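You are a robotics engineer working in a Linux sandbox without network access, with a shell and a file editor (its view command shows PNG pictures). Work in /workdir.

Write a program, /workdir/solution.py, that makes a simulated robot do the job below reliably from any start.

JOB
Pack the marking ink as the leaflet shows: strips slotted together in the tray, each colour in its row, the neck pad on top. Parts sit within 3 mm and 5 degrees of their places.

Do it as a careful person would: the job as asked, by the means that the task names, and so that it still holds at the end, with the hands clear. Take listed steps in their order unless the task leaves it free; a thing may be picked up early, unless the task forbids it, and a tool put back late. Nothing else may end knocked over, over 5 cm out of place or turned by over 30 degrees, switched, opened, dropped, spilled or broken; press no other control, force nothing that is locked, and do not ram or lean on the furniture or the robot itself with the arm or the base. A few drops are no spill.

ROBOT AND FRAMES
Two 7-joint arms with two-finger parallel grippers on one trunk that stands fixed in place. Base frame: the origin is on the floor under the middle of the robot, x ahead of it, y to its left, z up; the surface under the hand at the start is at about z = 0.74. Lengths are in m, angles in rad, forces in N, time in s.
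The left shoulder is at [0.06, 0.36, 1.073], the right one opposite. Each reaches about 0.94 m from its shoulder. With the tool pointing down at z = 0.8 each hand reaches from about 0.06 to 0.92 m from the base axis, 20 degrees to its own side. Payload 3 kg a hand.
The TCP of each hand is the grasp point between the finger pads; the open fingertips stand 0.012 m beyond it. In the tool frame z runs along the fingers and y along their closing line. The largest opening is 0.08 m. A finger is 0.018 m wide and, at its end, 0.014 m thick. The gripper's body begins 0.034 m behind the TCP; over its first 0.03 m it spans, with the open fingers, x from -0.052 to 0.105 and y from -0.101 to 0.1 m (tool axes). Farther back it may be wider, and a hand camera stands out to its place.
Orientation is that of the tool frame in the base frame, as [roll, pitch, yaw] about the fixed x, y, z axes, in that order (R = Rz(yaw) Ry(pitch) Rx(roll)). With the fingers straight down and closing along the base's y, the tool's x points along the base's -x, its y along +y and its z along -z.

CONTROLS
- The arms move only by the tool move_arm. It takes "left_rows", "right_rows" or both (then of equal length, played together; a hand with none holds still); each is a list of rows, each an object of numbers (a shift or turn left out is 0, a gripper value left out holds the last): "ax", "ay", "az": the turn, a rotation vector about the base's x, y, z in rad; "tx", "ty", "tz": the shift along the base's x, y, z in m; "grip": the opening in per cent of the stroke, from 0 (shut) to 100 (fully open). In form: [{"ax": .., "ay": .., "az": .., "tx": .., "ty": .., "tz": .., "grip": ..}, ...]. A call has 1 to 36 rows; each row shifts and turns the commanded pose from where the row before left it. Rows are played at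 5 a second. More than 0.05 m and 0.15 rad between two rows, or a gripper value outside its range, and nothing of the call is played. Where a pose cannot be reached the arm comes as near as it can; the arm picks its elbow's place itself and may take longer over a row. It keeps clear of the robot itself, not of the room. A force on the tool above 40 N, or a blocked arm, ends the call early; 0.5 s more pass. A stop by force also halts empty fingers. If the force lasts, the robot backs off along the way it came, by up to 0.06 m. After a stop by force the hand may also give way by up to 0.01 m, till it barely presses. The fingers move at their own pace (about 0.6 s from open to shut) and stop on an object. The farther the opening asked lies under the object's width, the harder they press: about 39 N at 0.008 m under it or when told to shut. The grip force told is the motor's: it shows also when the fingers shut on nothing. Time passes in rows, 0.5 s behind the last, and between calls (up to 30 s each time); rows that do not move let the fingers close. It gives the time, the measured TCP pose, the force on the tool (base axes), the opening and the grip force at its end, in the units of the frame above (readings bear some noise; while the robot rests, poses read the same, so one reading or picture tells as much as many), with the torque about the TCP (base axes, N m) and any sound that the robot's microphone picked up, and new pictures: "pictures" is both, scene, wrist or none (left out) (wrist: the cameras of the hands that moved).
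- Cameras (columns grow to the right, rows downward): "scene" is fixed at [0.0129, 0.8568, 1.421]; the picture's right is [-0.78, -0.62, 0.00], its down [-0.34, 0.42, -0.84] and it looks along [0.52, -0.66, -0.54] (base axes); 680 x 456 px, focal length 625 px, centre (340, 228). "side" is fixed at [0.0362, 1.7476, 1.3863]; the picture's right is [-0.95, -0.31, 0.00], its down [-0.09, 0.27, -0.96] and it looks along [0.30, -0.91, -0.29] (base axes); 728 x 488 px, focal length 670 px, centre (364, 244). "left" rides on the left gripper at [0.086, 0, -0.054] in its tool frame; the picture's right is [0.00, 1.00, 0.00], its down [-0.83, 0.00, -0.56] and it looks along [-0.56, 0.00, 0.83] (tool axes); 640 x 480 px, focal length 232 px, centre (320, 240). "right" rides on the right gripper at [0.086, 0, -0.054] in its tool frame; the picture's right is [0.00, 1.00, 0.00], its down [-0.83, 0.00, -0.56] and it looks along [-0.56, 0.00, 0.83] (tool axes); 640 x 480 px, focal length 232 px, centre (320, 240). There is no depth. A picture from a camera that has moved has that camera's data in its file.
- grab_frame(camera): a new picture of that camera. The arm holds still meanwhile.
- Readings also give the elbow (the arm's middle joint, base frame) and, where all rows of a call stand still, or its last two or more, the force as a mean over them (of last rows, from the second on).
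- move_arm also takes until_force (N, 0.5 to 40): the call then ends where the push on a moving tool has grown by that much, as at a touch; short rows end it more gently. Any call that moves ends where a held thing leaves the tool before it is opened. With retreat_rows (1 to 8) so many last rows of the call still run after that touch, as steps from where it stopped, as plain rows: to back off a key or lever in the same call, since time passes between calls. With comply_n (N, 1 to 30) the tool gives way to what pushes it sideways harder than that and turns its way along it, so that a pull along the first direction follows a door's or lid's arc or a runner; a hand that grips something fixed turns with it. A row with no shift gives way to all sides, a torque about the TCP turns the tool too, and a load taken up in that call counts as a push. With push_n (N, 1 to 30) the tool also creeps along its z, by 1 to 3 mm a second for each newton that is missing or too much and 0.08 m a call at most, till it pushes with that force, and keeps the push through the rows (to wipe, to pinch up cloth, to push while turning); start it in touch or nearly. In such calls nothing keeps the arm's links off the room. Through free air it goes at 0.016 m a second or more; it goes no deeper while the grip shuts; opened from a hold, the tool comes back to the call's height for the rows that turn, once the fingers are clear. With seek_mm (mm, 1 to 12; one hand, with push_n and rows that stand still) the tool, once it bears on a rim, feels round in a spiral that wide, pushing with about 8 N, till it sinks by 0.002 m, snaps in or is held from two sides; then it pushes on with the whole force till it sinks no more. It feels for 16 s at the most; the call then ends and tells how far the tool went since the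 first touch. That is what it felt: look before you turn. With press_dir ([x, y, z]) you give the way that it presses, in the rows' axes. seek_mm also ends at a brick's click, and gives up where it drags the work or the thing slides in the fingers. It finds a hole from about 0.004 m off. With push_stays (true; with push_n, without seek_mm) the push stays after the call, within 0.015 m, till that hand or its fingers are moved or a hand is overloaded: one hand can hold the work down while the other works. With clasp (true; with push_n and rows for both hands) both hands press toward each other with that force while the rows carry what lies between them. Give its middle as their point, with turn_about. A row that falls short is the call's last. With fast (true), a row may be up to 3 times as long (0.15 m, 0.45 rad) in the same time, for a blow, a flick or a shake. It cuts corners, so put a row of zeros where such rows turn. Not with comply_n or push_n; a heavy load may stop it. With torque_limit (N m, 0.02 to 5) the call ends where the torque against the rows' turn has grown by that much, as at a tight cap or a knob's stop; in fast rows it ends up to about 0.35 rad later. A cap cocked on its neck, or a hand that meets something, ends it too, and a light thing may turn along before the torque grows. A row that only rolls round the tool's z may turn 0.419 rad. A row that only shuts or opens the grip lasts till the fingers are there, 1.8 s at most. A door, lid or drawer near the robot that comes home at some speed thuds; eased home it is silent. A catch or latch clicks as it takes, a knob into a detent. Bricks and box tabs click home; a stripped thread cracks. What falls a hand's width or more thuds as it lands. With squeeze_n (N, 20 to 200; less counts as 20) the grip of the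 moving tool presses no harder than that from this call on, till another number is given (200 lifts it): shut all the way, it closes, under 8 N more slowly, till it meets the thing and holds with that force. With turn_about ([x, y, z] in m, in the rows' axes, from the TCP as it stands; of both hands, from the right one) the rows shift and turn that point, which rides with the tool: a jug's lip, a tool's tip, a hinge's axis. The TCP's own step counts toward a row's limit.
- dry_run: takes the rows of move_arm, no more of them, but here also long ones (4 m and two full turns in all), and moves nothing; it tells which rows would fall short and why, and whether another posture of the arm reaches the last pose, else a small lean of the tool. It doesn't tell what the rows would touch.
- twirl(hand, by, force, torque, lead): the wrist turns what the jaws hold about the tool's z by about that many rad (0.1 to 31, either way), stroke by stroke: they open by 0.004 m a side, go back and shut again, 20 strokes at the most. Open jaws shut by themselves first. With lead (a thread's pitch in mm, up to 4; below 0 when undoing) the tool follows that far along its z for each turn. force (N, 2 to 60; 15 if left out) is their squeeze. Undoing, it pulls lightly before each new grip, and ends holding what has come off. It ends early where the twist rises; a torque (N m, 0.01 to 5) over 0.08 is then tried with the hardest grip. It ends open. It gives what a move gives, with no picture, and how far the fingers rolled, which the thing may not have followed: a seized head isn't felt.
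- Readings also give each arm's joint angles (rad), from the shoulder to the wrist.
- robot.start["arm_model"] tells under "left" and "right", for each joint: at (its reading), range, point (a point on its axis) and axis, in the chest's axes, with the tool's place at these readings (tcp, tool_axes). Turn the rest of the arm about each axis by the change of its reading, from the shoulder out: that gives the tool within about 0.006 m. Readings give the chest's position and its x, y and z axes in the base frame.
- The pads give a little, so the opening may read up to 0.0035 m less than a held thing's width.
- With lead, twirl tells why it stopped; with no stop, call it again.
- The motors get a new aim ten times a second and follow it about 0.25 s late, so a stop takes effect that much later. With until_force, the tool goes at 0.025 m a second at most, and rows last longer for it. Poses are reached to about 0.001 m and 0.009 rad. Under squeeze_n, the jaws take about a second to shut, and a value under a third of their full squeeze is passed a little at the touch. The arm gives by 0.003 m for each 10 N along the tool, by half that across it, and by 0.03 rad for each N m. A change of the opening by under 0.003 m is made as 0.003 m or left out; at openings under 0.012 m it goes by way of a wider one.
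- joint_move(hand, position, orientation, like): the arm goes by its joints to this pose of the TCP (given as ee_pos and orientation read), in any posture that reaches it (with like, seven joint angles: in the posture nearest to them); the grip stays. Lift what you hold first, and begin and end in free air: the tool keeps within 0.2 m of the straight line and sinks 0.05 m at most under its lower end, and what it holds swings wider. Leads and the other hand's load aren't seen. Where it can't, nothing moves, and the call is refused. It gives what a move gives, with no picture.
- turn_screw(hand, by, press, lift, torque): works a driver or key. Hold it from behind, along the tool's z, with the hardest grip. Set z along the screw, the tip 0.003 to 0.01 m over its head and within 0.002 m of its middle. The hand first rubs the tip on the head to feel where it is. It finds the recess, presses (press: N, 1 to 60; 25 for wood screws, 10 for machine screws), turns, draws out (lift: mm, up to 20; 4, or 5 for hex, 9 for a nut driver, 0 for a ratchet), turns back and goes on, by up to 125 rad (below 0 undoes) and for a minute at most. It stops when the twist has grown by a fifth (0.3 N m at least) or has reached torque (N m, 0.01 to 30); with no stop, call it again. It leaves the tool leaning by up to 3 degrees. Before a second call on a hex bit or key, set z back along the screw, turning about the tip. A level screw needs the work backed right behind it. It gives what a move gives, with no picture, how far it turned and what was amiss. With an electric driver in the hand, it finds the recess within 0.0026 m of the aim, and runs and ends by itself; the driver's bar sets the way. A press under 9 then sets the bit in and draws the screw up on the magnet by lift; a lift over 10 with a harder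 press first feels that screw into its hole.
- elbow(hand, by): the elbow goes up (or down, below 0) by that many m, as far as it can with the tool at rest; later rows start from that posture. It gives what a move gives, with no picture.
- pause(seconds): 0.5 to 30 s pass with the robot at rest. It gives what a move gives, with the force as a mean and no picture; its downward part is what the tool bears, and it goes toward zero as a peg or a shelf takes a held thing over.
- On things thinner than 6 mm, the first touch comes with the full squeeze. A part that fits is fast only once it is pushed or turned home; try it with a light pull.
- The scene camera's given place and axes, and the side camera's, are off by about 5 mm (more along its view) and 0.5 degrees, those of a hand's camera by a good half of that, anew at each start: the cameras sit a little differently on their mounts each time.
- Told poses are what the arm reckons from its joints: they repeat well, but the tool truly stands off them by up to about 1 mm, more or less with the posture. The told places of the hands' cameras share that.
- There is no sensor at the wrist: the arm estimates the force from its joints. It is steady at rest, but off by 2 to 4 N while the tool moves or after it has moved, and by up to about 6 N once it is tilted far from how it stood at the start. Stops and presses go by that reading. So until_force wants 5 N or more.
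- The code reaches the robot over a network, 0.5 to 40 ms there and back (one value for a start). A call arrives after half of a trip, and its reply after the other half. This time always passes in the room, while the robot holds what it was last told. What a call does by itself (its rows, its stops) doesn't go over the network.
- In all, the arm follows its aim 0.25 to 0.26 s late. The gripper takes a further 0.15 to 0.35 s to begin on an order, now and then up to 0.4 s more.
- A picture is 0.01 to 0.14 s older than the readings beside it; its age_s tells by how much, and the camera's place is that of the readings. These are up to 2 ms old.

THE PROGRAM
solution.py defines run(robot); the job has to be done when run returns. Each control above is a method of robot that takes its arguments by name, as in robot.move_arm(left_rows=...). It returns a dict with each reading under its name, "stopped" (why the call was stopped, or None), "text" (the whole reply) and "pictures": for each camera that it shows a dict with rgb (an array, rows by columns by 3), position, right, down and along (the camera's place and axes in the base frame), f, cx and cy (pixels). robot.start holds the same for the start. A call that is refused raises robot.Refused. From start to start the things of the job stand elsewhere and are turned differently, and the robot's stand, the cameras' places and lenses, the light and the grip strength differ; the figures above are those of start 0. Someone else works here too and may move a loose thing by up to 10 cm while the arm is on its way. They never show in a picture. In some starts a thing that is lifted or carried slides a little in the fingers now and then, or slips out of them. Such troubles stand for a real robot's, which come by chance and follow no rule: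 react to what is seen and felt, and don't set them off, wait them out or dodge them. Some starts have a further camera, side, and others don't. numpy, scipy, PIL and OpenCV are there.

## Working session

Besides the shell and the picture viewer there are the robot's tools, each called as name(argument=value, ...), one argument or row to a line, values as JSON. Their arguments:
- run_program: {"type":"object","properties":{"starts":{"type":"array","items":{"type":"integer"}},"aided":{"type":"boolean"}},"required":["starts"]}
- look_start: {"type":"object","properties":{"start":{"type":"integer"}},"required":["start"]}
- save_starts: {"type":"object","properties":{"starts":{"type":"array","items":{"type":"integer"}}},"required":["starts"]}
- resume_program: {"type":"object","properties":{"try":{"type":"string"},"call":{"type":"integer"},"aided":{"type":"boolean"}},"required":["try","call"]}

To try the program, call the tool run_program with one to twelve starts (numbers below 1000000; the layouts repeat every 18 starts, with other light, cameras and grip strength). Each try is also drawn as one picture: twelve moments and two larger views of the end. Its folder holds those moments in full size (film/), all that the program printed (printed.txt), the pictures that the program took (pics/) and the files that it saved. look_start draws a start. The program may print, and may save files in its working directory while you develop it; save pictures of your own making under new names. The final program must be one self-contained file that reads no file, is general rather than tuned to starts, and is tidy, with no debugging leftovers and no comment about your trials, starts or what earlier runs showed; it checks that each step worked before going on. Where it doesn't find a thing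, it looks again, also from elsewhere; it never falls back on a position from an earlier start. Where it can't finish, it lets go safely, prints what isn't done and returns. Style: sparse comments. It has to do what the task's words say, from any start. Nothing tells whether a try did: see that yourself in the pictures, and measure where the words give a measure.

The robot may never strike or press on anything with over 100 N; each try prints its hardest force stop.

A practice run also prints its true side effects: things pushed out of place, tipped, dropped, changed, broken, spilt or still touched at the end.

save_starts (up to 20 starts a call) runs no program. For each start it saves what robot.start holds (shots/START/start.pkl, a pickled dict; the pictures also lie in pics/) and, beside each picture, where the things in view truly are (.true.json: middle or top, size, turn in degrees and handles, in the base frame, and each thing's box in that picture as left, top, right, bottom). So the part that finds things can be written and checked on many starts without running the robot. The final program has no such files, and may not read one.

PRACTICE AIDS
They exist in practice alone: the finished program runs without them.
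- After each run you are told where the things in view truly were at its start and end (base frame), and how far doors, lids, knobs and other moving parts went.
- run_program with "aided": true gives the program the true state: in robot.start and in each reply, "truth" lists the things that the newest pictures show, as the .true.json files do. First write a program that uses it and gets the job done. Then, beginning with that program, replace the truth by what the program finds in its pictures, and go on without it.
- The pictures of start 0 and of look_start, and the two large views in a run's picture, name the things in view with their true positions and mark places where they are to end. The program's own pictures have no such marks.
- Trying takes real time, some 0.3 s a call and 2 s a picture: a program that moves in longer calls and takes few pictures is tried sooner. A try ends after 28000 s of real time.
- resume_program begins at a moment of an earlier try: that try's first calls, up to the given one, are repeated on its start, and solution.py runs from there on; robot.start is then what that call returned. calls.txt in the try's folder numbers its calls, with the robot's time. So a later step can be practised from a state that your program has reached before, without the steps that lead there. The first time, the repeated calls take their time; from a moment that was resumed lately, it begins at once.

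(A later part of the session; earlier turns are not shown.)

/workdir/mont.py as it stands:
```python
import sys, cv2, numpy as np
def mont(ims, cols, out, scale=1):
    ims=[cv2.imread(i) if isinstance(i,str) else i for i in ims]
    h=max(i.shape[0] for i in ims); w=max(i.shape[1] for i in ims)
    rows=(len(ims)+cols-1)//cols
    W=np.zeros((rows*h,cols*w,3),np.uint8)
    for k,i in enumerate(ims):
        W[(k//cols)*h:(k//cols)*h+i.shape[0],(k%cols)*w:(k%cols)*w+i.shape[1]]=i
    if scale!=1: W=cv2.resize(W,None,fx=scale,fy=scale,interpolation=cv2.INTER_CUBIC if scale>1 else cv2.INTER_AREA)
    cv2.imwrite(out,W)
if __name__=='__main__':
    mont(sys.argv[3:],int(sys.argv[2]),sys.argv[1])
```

View /workdir/v/z1.png

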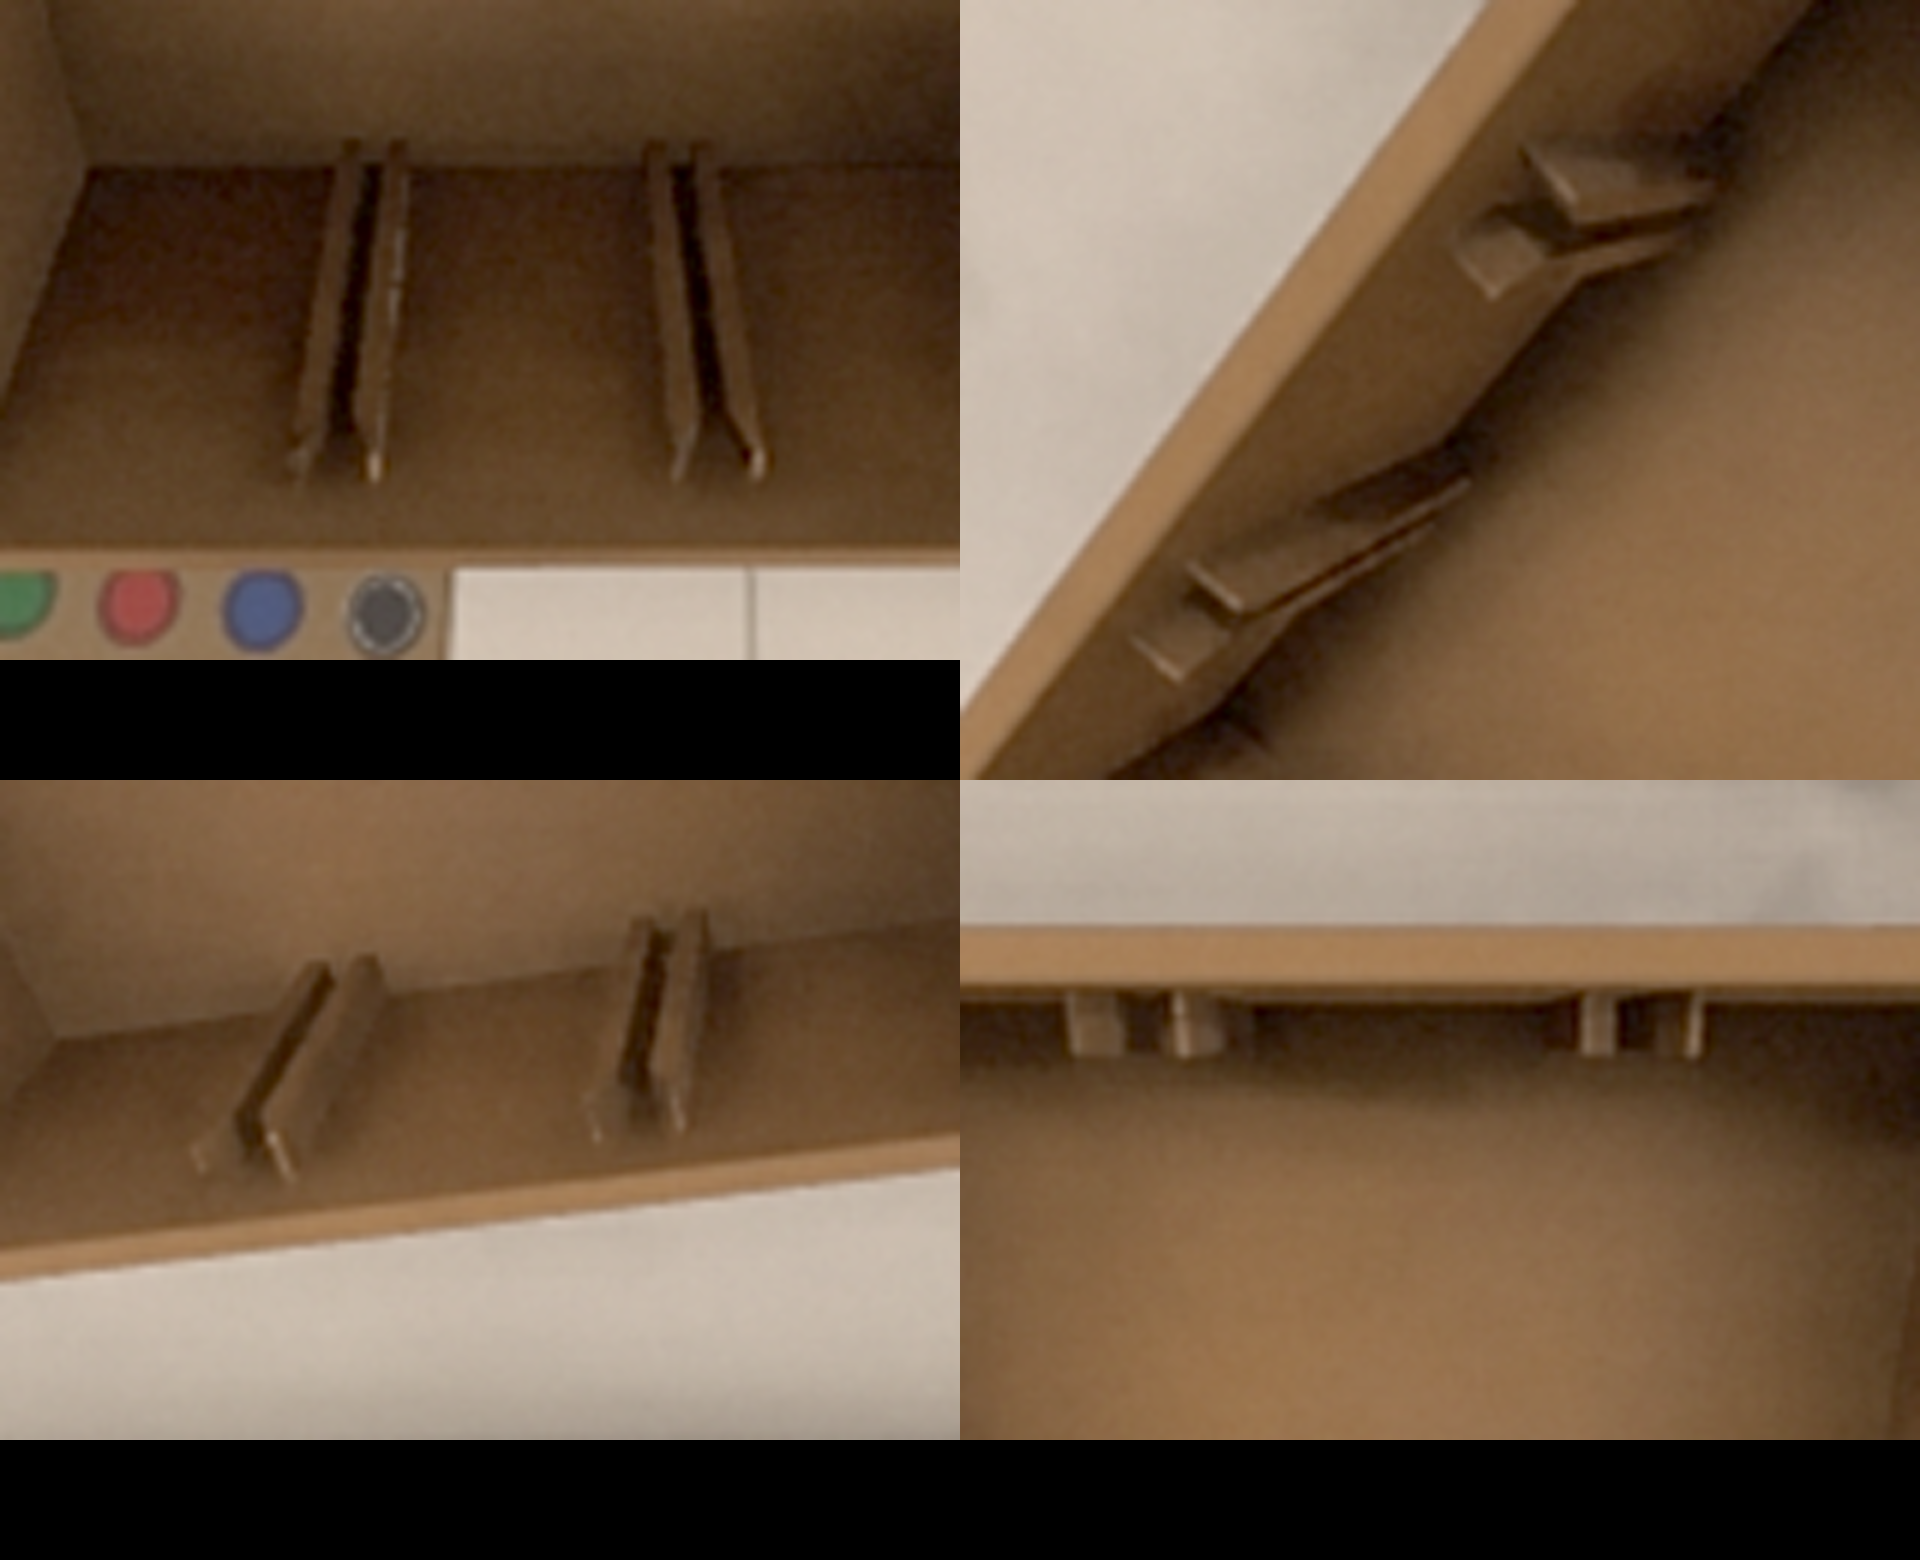

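View /workdir/v/z2.png

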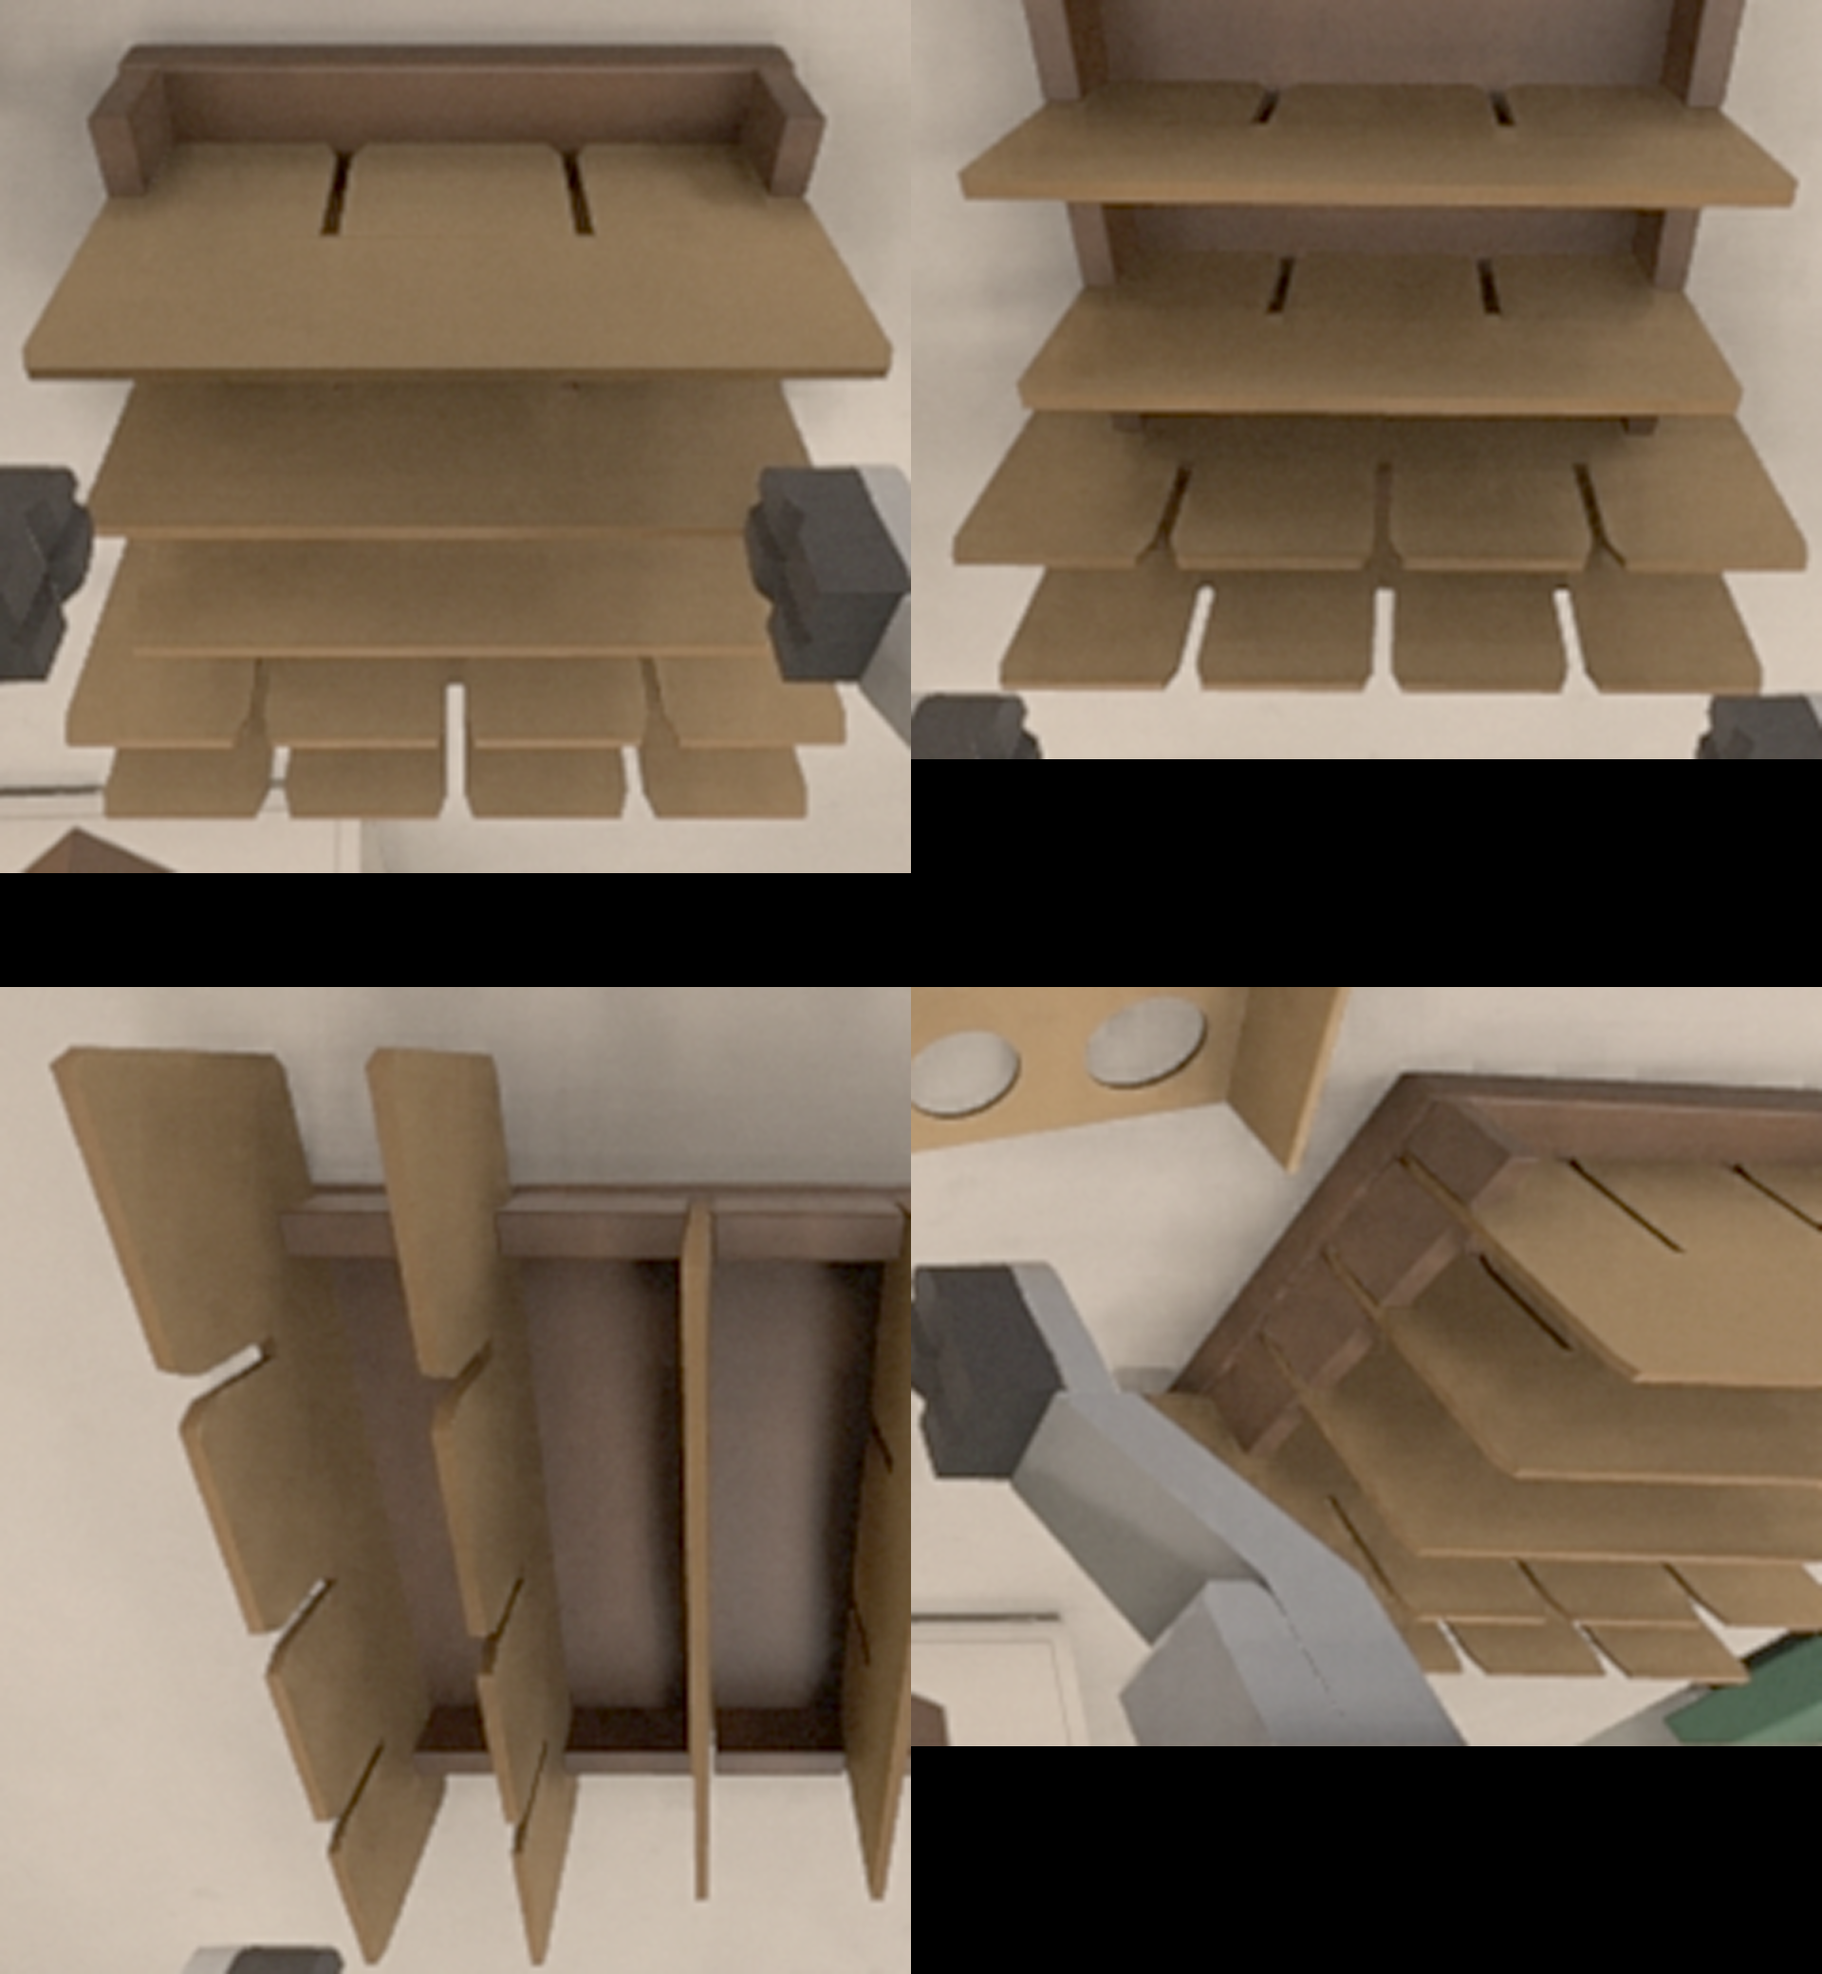

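View /workdir/v/z3.png

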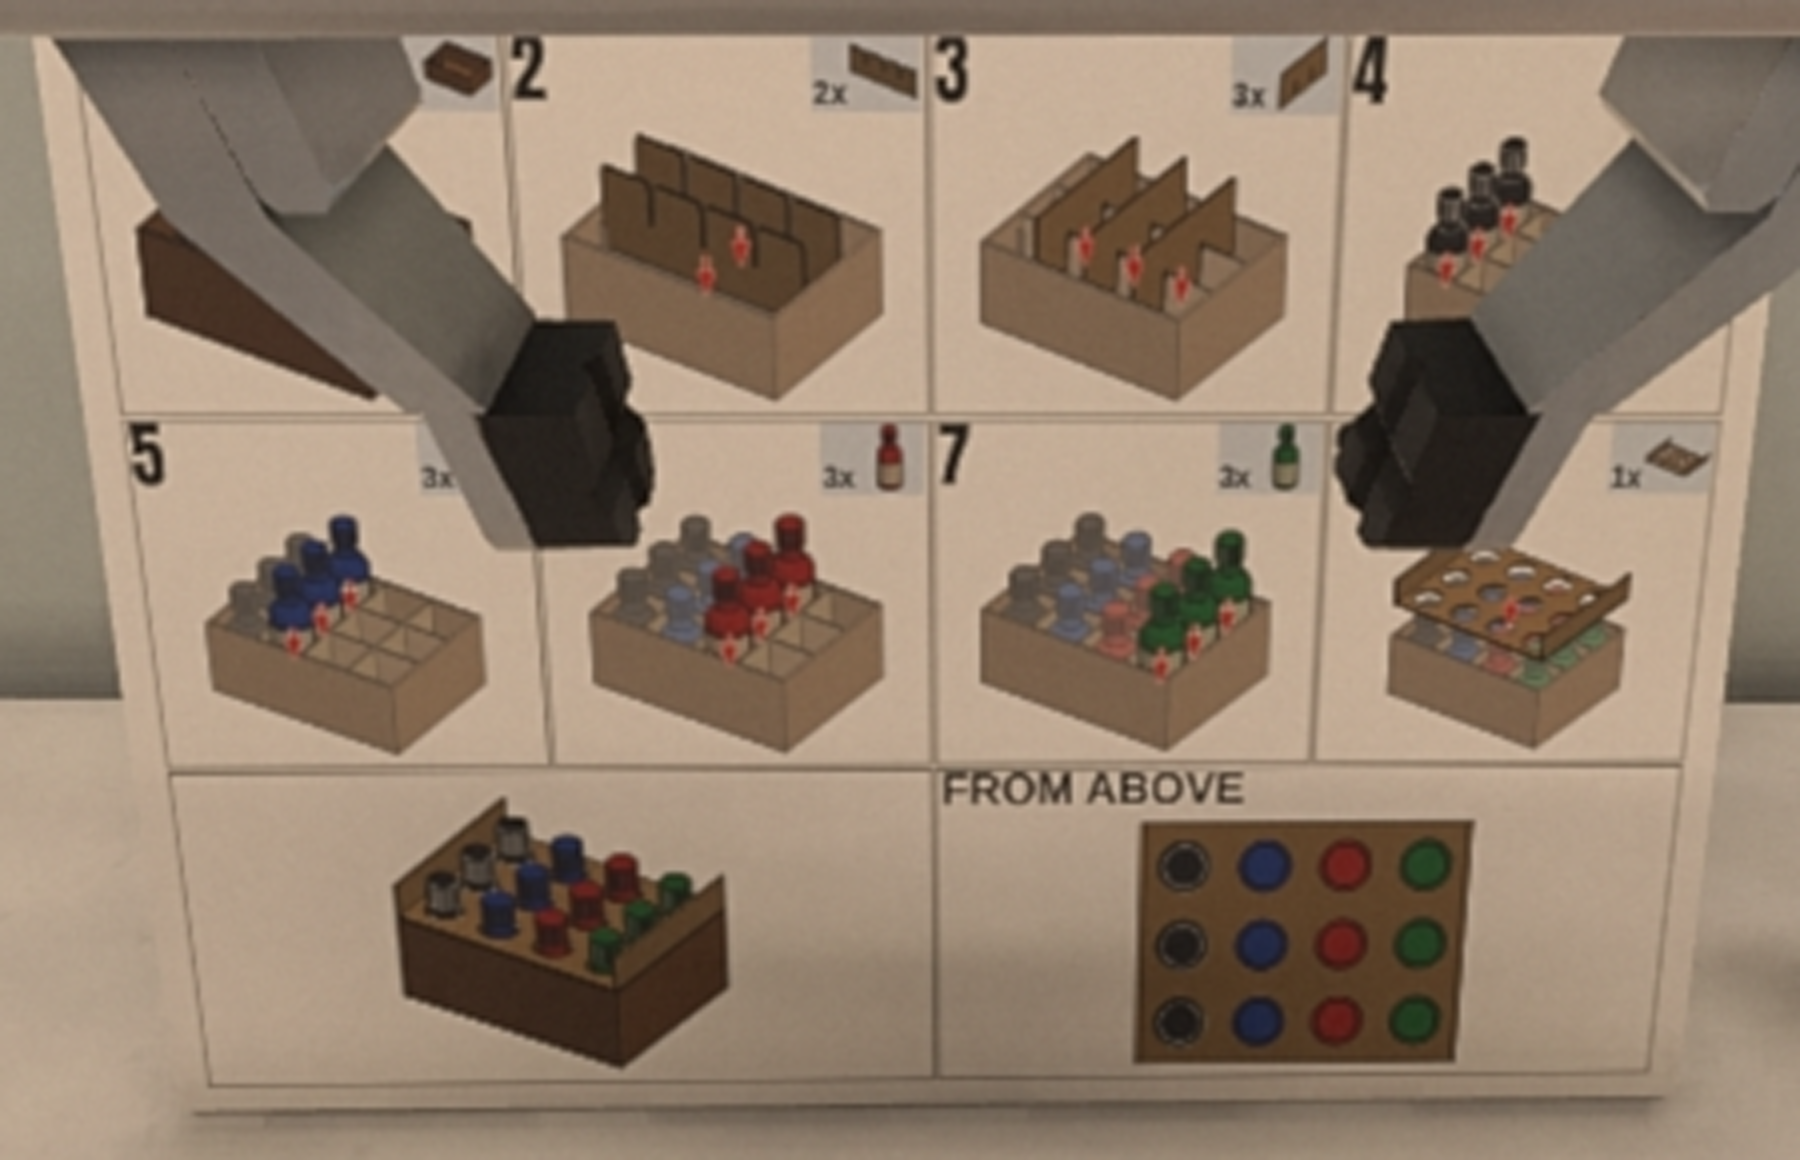

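```bash
cd /workdir && cat > off.py <<'E'
import pickle,cv2,numpy as np
from scipy.spatial.transform import Rotation as Rot
from scipy.optimize import least_squares
from scipy.ndimage import map_coordinates, gaussian_filter
from mont import mont
class V:
    def __init__(s,pic):
        s.rgb=pic['rgb']; s.p=np.array(pic['position']); R=np.c_[pic['right'],pic['down'],pic['along']]
        u,_,vt=np.linalg.svd(R); s.R=u@vt; s.f=pic['f']; s.c=np.array([pic['cx']-.5,pic['cy']-.5])
        s.m=s.rgb.min(2).astype(np.float32); s.l=s.rgb.astype(np.float32).mean(2)
    def pose(s,cal):
        return s.R@Rot.from_rotvec(cal[3:6]).as_matrix(), s.p+s.R@cal[:3]
    def proj(s,P,cal):
        R,p=s.pose(cal); q=(np.atleast_2d(P)-p)@R
        x=q[:,:2]/q[:,2:]
        if len(cal)>6: x=x*(1+cal[6]+cal[7]*(x**2).sum(1,keepdims=True))
        return x*s.f+s.c
    def ray(s,uv,cal):
        R,p=s.pose(cal); x=(np.atleast_2d(uv)-s.c)/s.f
        return p,np.c_[x,np.ones(len(x))]@R.T
    def onz(s,uv,z,cal):
        p,d=s.ray(uv,cal); return p+d*((z-p[2])/d[:,2])[:,None]
def search(img,uv,n,k,thr=6):
    t=np.arange(-k,k+.01,.25)
    pts=uv[:,None]+n[:,None]*t[None,:,None]
    pr=map_coordinates(img,[pts[...,1],pts[...,0]],order=3,mode='nearest')
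    g=gaussian_filter(pr,(0,2.5),order=(0,1))*4
    i=np.clip(g.argmax(1),1,len(t)-2); r=np.arange(len(uv))
    a,b,c=g[r,i-1],g[r,i],g[r,i+1]
    o=t[i]+.25*np.clip(.5*(a-c)/np.minimum(a-2*b+c,-1e-6),-1,1)
    ok=(b>thr)&(abs(o)<k-.6)&(uv[:,0]>5)&(uv[:,0]<634)&(uv[:,1]>5)&(uv[:,1]<415)
    return o,ok
def Rz(a): return np.array([[np.cos(a),-np.sin(a),0],[np.sin(a),np.cos(a),0],[0,0,1]])
def load(path):
    log=pickle.load(open(path,'rb')); I={}
    for t,r in log: I.setdefault(t,[]).append(V(list(r['pictures'].values())[0]))
    return I
E
cat > t1.py <<'E'
from off import *
I=load('runs/002_start0/log.pkl')
views=I['tray']+I['leaf'][:3]
def model(th,cam):
    x,y,a,L,W,H=th
    out=[]
    R=Rz(a); c=(cam-[x,y,0])@R
    s=np.linspace(-.92,.92,30)
    return R,c,s
def edges(th,cam,sel=None):
    x,y,a,L,W,H=th; R=Rz(a); c=(cam-[x,y,0])@R; s=np.linspace(-.92,.92,30)[:,None]
    P=[];T=[];N=[];new=[]
    for k,(ax,sg) in enumerate([(0,1),(0,-1),(1,1),(1,-1)]):
        h=np.array([L/2,W/2]); n=np.zeros(3); n[ax]=sg; t=np.zeros(3); t[1-ax]=1
        vis=(c[ax]*sg<h[ax]-.002) if sel is None else sel[k]
        new.append(vis)
        if vis:
            P.append(n*h[ax]+t*h[1-ax]*s+[0,0,H]); T.append(np.tile(t,(30,1))); N.append(np.tile(n,(30,1)))
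    return np.vstack(P)@R.T+[x,y,0],np.vstack(T)@R.T,np.vstack(N)@R.T,new
def run(free,per=False):
  p=np.r_[0.623,0.146,np.radians(7),.193,.146,.81,np.zeros(8)]
  for k in (12,8,5,3,2,2):
    obs=[]
    for v in views:
        cal=p[6:]; P,T,N,sel=edges(p[:6],v.pose(cal)[1]); uv=v.proj(P,cal); t=v.proj(P+T*1e-4,cal)-uv
        n=np.c_[-t[:,1],t[:,0]]; n/=np.linalg.norm(n,axis=1)[:,None]; n*=np.sign(((v.proj(P+N*1e-4,cal)-uv)*n).sum(1))[:,None]
        o,ok=search(v.m,uv,n,k,15); obs.append((sel,uv+n*o[:,None],n,ok))
    def res(z,split=False):
        q=p.copy(); q[free]=z; r=[]
        for v,(sel,uv,n,ok) in zip(views,obs):
            P=edges(q[:6],v.p,sel)[0]; r.append(((v.proj(P,q[6:])-uv)*n).sum(1)[ok])
        return r if split else np.concatenate(r)
    s=least_squares(res,p[free],loss='cauchy',f_scale=k/6,x_scale=1e-3); p[free]=s.x
  print(np.round(p,5)); print([ (len(r),round(float(np.median(abs(r))),2)) for r in res(s.x,True)])
  # per-view pose
  for v,(sel,uv,n,ok) in zip(views[:8],obs):
    def r1(z):
        q=p.copy(); q[[0,1,2,5]]+=z
        return ((v.proj(edges(q[:6],v.p,sel)[0],q[6:])-uv)*n).sum(1)[ok]
    s=least_squares(r1,np.zeros(4),loss='cauchy',f_scale=.2,x_scale=1e-3); print('   ',np.round(s.x*1000,2),round(np.median(abs(s.fun)),3))
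  return p
p=run([0,1,2,6,7,8,9,10,11]); np.save('calL0.npy',p[6:12])
run([0,1,2,3,4,5,6,7,8,9,10,11])
run([0,1,2,6,7,8,9,10,11,12,13])
E
python3 t1.py
```

```text
[ 0.62223  0.14539  0.1198   0.193    0.146    0.81     0.00381 -0.0028
 -0.0024  -0.00171  0.00356 -0.00149  0.       0.     ]
[(117, 0.14), (120, 0.22), (82, 0.18), (101, 0.2), (117, 0.2), (83, 0.07), (101, 0.13), (99, 0.16), (62, 0.2), (36, 0.2), (49, 0.15), (26, 0.19)]
    [ 0.05  0.01 -0.06  0.04] 0.104
    [ 0.31  0.07  0.54 -0.09] 0.057
    [-0.03  0.25  0.1  -0.26] 0.064
    [-0.08 -0.17 -0.32 -0.13] 0.111
    [-0.07  0.18  0.54 -0.16] 0.108
    [-0.06 -0.01  0.56 -0.05] 0.046
    [-0.1  -0.    0.14 -0.3 ] 0.079
    [ 0.05  0.09 -0.21  0.21] 0.053
[ 0.62224  0.1454   0.11902  0.19272  0.14587  0.81001  0.00394 -0.00275
 -0.0022  -0.00151  0.00291 -0.00086  0.       0.     ]
[(117, 0.11), (120, 0.2), (82, 0.14), (101, 0.16), (117, 0.23), (83, 0.07), (101, 0.14), (99, 0.12), (62, 0.15), (36, 0.17), (49, 0.29), (26, 0.08)]
    [ 0.02  0.01 -0.18  0.03] 0.108
    [ 0.25  0.01  0.71 -0.03] 0.061
    [-0.05  0.16  0.04 -0.2 ] 0.065
    [-0.03 -0.21 -0.4  -0.05] 0.099
    [-0.09  0.19  0.47 -0.16] 0.116
    [-0.06  0.05  0.46  0.01] 0.041
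    [-0.17  0.01  0.28 -0.25] 0.082
    [ 0.04  0.08 -0.3   0.18] 0.051
[ 0.62226  0.14539  0.11982  0.193    0.146    0.81     0.00387 -0.00272
 -0.00231 -0.00123  0.00325 -0.00146 -0.00139  0.00185]
[(117, 0.12), (120, 0.18), (82, 0.17), (101, 0.19), (117, 0.21), (83, 0.08), (101, 0.14), (99, 0.18), (62, 0.21), (36, 0.25), (49, 0.14), (26, 0.12)]
    [ 0.06  0.01 -0.26  0.08] 0.093
    [ 0.21  0.04  0.5  -0.01] 0.045
    [-0.05  0.23 -0.14 -0.24] 0.059
    [-0.08 -0.23 -0.5  -0.02] 0.111
    [-0.06  0.18  0.23 -0.14] 0.107
    [-0.09  0.    0.37 -0.03] 0.048
    [-0.15  0.04  0.1  -0.2 ] 0.083
    [ 0.08  0.09 -0.24  0.21] 0.055
```

save_starts(
  starts=[18,19,20,28,36,46],
)

```text
shots/18: start.pkl, pics/000_scene.true.json, pics/000_right.true.json, pics/000_left.true.json, pics/000_side.true.json
shots/19: start.pkl, pics/000_scene.true.json, pics/000_right.true.json, pics/000_left.true.json, pics/000_side.true.json
shots/20: start.pkl, pics/000_scene.true.json, pics/000_right.true.json, pics/000_left.true.json, pics/000_side.true.json
shots/28: start.pkl, pics/000_scene.true.json, pics/000_right.true.json, pics/000_left.true.json, pics/000_side.true.json
shots/36: start.pkl, pics/000_scene.true.json, pics/000_right.true.json, pics/000_left.true.json, pics/000_side.true.json
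shots/46: start.pkl, pics/000_scene.true.json, pics/000_right.true.json, pics/000_left.true.json, pics/000_side.true.json
```

```bash
cd /workdir && python3 - <<'E'
import json,glob,pickle
for s in [0,18,36,1,19,2,20,10,28,46]:
    T={}
    for f in glob.glob(f'/workdir/shots/{s}/pics/*.true.json'):
        for t in json.load(open(f))['things']:
            T[(t['name'],tuple(t['centre']))]=t
    d=pickle.load(open(f'/workdir/shots/{s}/start.pkl','rb'))
    P=d['pictures']
    print('==',s,d['left_ee_pos'],d['right_ee_pos'],list(P), P['scene']['position'], P['left']['f'], [(k[1],T[k]['yaw']) for k in sorted(T) if 'tray' in k[0] or 'long' in k[0]],[k[1][:2] for k in sorted(T) if 'black' in k[0]])
E
cat >> off.py <<'E'
def rect(v,cal,O,ex,ey,xr,yr,ppm=6,grid=10,g=.65):
    xs=np.arange(xr[0],xr[1],1/ppm); ys=np.arange(yr[1],yr[0],-1/ppm)
    X,Y=np.meshgrid(xs,ys); P=np.array(O)+(X.reshape(-1,1)*ex+Y.reshape(-1,1)*ey)/1000
    uv=v.proj(P,cal).astype(np.float32).reshape(*X.shape,2)
    im=cv2.remap(((v.rgb[...,::-1]/255.)**g*255).astype(np.uint8),uv[...,0],uv[...,1],cv2.INTER_CUBIC)
    o=im.copy()
    for x in range(int(np.ceil(xr[0]/grid))*grid,int(xr[1]),grid):
        u=int(round((x-xr[0])*ppm)); cv2.line(o,(u,0),(u,9999),(255,255,0),1); cv2.putText(im,str(x),(u+2,12),0,.4,(0,0,255));cv2.putText(o,str(x),(u+2,12),0,.4,(0,0,255))
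    for y in range(int(np.ceil(yr[0]/grid))*grid,int(yr[1]),grid):
        u=int(round((yr[1]-y)*ppm)); cv2.line(o,(0,u),(9999,u),(255,255,0),1); cv2.putText(im,str(y),(2,u-2),0,.4,(0,0,255));cv2.putText(o,str(y),(2,u-2),0,.4,(0,0,255))
    return cv2.addWeighted(im,.65,o,.35,0)
E
cat > t2.py <<'E'
from off import *
I=load('runs/002_start0/log.pkl'); cal=np.load('calL0.npy')
a=np.radians(-93); ex=Rz(a)[:,0]; ey=Rz(a)[:,1]; ez=np.array([0,0,1.])
d=np.array([-.0007,-.0006,0])
ims=[rect(I['rack'][2],cal,np.array([.471,.478,.752])+d-ey*.0015,ex,ez,(-100,100),(-15,75)),
rect(I['rack'][3],cal,np.array([.631,.469,.752])+d-ey*.0015,ex,ez,(-100,100),(-15,75)),
rect(I['rack'][0],cal,np.array([.591,.471,.752])+d-ey*.0015,ex,ez,(-100,100),(-15,75))]
mont(ims,1,'v/a.png')
a=.1198; ex=Rz(a)[:,0]; ey=Rz(a)[:,1]
ims=[rect(I['tray'][8],cal,np.array([.6222,.1454,.74])+ex*.0865,ey,ez,(-80,80),(-5,75)),
rect(I['leaf'][1],cal,np.array([.6222,.1454,.74])+ex*.0865,ey,ez,(-80,80),(-5,75)),
rect(I['tray'][0],cal,np.array([.6222,.1454,.81]),ex,ey,(-110,110),(-85,85),4),
rect(I['rack'][1],cal,np.array([.551,.474,.772])+d,Rz(np.radians(-93))[:,0],Rz(np.radians(-93))[:,1],(-110,110),(-115,115),4)]
mont(ims,2,'v/b.png')
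E
python3 t2.py
```

```text
== 0 [0.4496, 0.3221, 1.075] [0.5709, -0.1492, 1.0885] ['scene', 'right', 'left', 'side'] [0.0129 0.8568 1.421 ] 231.7 [((0.623, 0.146, 0.775), 7.0), ((0.591, 0.471, 0.785), -93.0), ((0.631, 0.469, 0.785), -93.0)] [(0.359, -0.191), (0.541, -0.025), (0.641, -0.145)]
== 18 [0.4435, 0.2985, 1.047] [0.4059, -0.0614, 1.0983] ['scene', 'right', 'left', 'side'] [0.0469 0.8078 1.5149] 231.7 [((0.623, 0.146, 0.775), 7.0), ((0.591, 0.471, 0.785), -93.0), ((0.631, 0.469, 0.785), -93.0)] [(0.359, -0.191), (0.541, -0.025), (0.641, -0.145)]
== 36 [0.5217, 0.3378, 1.0828] [0.5178, -0.143, 1.0725] ['scene', 'right', 'left', 'side'] [0.1399 0.8793 1.485 ] 231.7 [((0.623, 0.145, 0.775), 7.0), ((0.591, 0.471, 0.785), -93.0), ((0.631, 0.469, 0.785), -93.0)] [(0.359, -0.192), (0.541, -0.025), (0.641, -0.145)]
== 1 [0.4854, 0.2692, 1.0469] [0.4938, -0.2275, 1.0179] ['scene', 'right', 'left', 'side'] [0.1372 0.8509 1.4148] 231.7 [((0.534, 0.176, 0.775), 109.0), ((0.485, 0.413, 0.785), -99.0), ((0.524, 0.407, 0.785), -99.0)] [(0.497, -0.114), (0.653, -0.106), (0.758, -0.188)]
== 19 [0.455, 0.2501, 1.0611] [0.6654, -0.1996, 1.0085] ['scene', 'right', 'left', 'side'] [0.8086 0.5238 1.6627] 231.7 [((0.534, 0.176, 0.775), 109.0), ((0.485, 0.413, 0.785), -99.0), ((0.524, 0.407, 0.785), -99.0)] [(0.497, -0.114), (0.653, -0.106), (0.758, -0.188)]
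== 2 [0.5248, 0.2716, 1.0715] [0.6223, -0.271, 1.1005] ['scene', 'right', 'left', 'side'] [ 0.1931 -0.634   1.4437] 231.7 [((0.733, 0.082, 0.775), -87.0), ((0.775, 0.384, 0.785), -85.0), ((0.815, 0.387, 0.785), -85.0)] [(0.466, -0.072), (0.476, -0.171), (0.763, -0.214)]
== 20 [0.4891, 0.1852, 0.9981] [0.5758, -0.1858, 1.0604] ['scene', 'right', 'left', 'side'] [0.9019 0.6205 1.6167] 231.7 [((0.733, 0.082, 0.775), -87.0), ((0.775, 0.384, 0.785), -85.0), ((0.815, 0.387, 0.785), -85.0)] [(0.466, -0.072), (0.476, -0.171), (0.763, -0.214)]
== 10 [0.5694, 0.1821, 1.0384] [0.4735, -0.2362, 1.0651] ['scene', 'right', 'left', 'side'] [-0.0559  0.8603  1.5671] 231.7 [((0.78, 0.053, 0.775), 118.0), ((0.713, 0.327, 0.785), -116.0), ((0.749, 0.31, 0.785), -116.0)] [(0.756, -0.144), (0.823, -0.414), (0.873, -0.283)]
== 28 [0.5315, 0.1628, 1.0499] [0.5955, -0.2492, 1.0516] ['scene', 'right', 'left', 'side'] [0.9416 0.5575 1.6453] 231.7 [((0.78, 0.053, 0.775), 118.0), ((0.713, 0.327, 0.785), -116.0), ((0.749, 0.31, 0.785), -116.0)] [(0.756, -0.144), (0.823, -0.414), (0.873, -0.283)]
== 46 [0.6017, 0.171, 1.0563] [0.4938, -0.2671, 1.0708] ['scene', 'right', 'left', 'side'] [ 0.966  -0.5197  1.6619] 231.7 [((0.78, 0.053, 0.775), 118.0), ((0.713, 0.327, 0.785), -116.0), ((0.749, 0.31, 0.785), -116.0)] [(0.756, -0.144), (0.823, -0.414), (0.873, -0.283)]
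```

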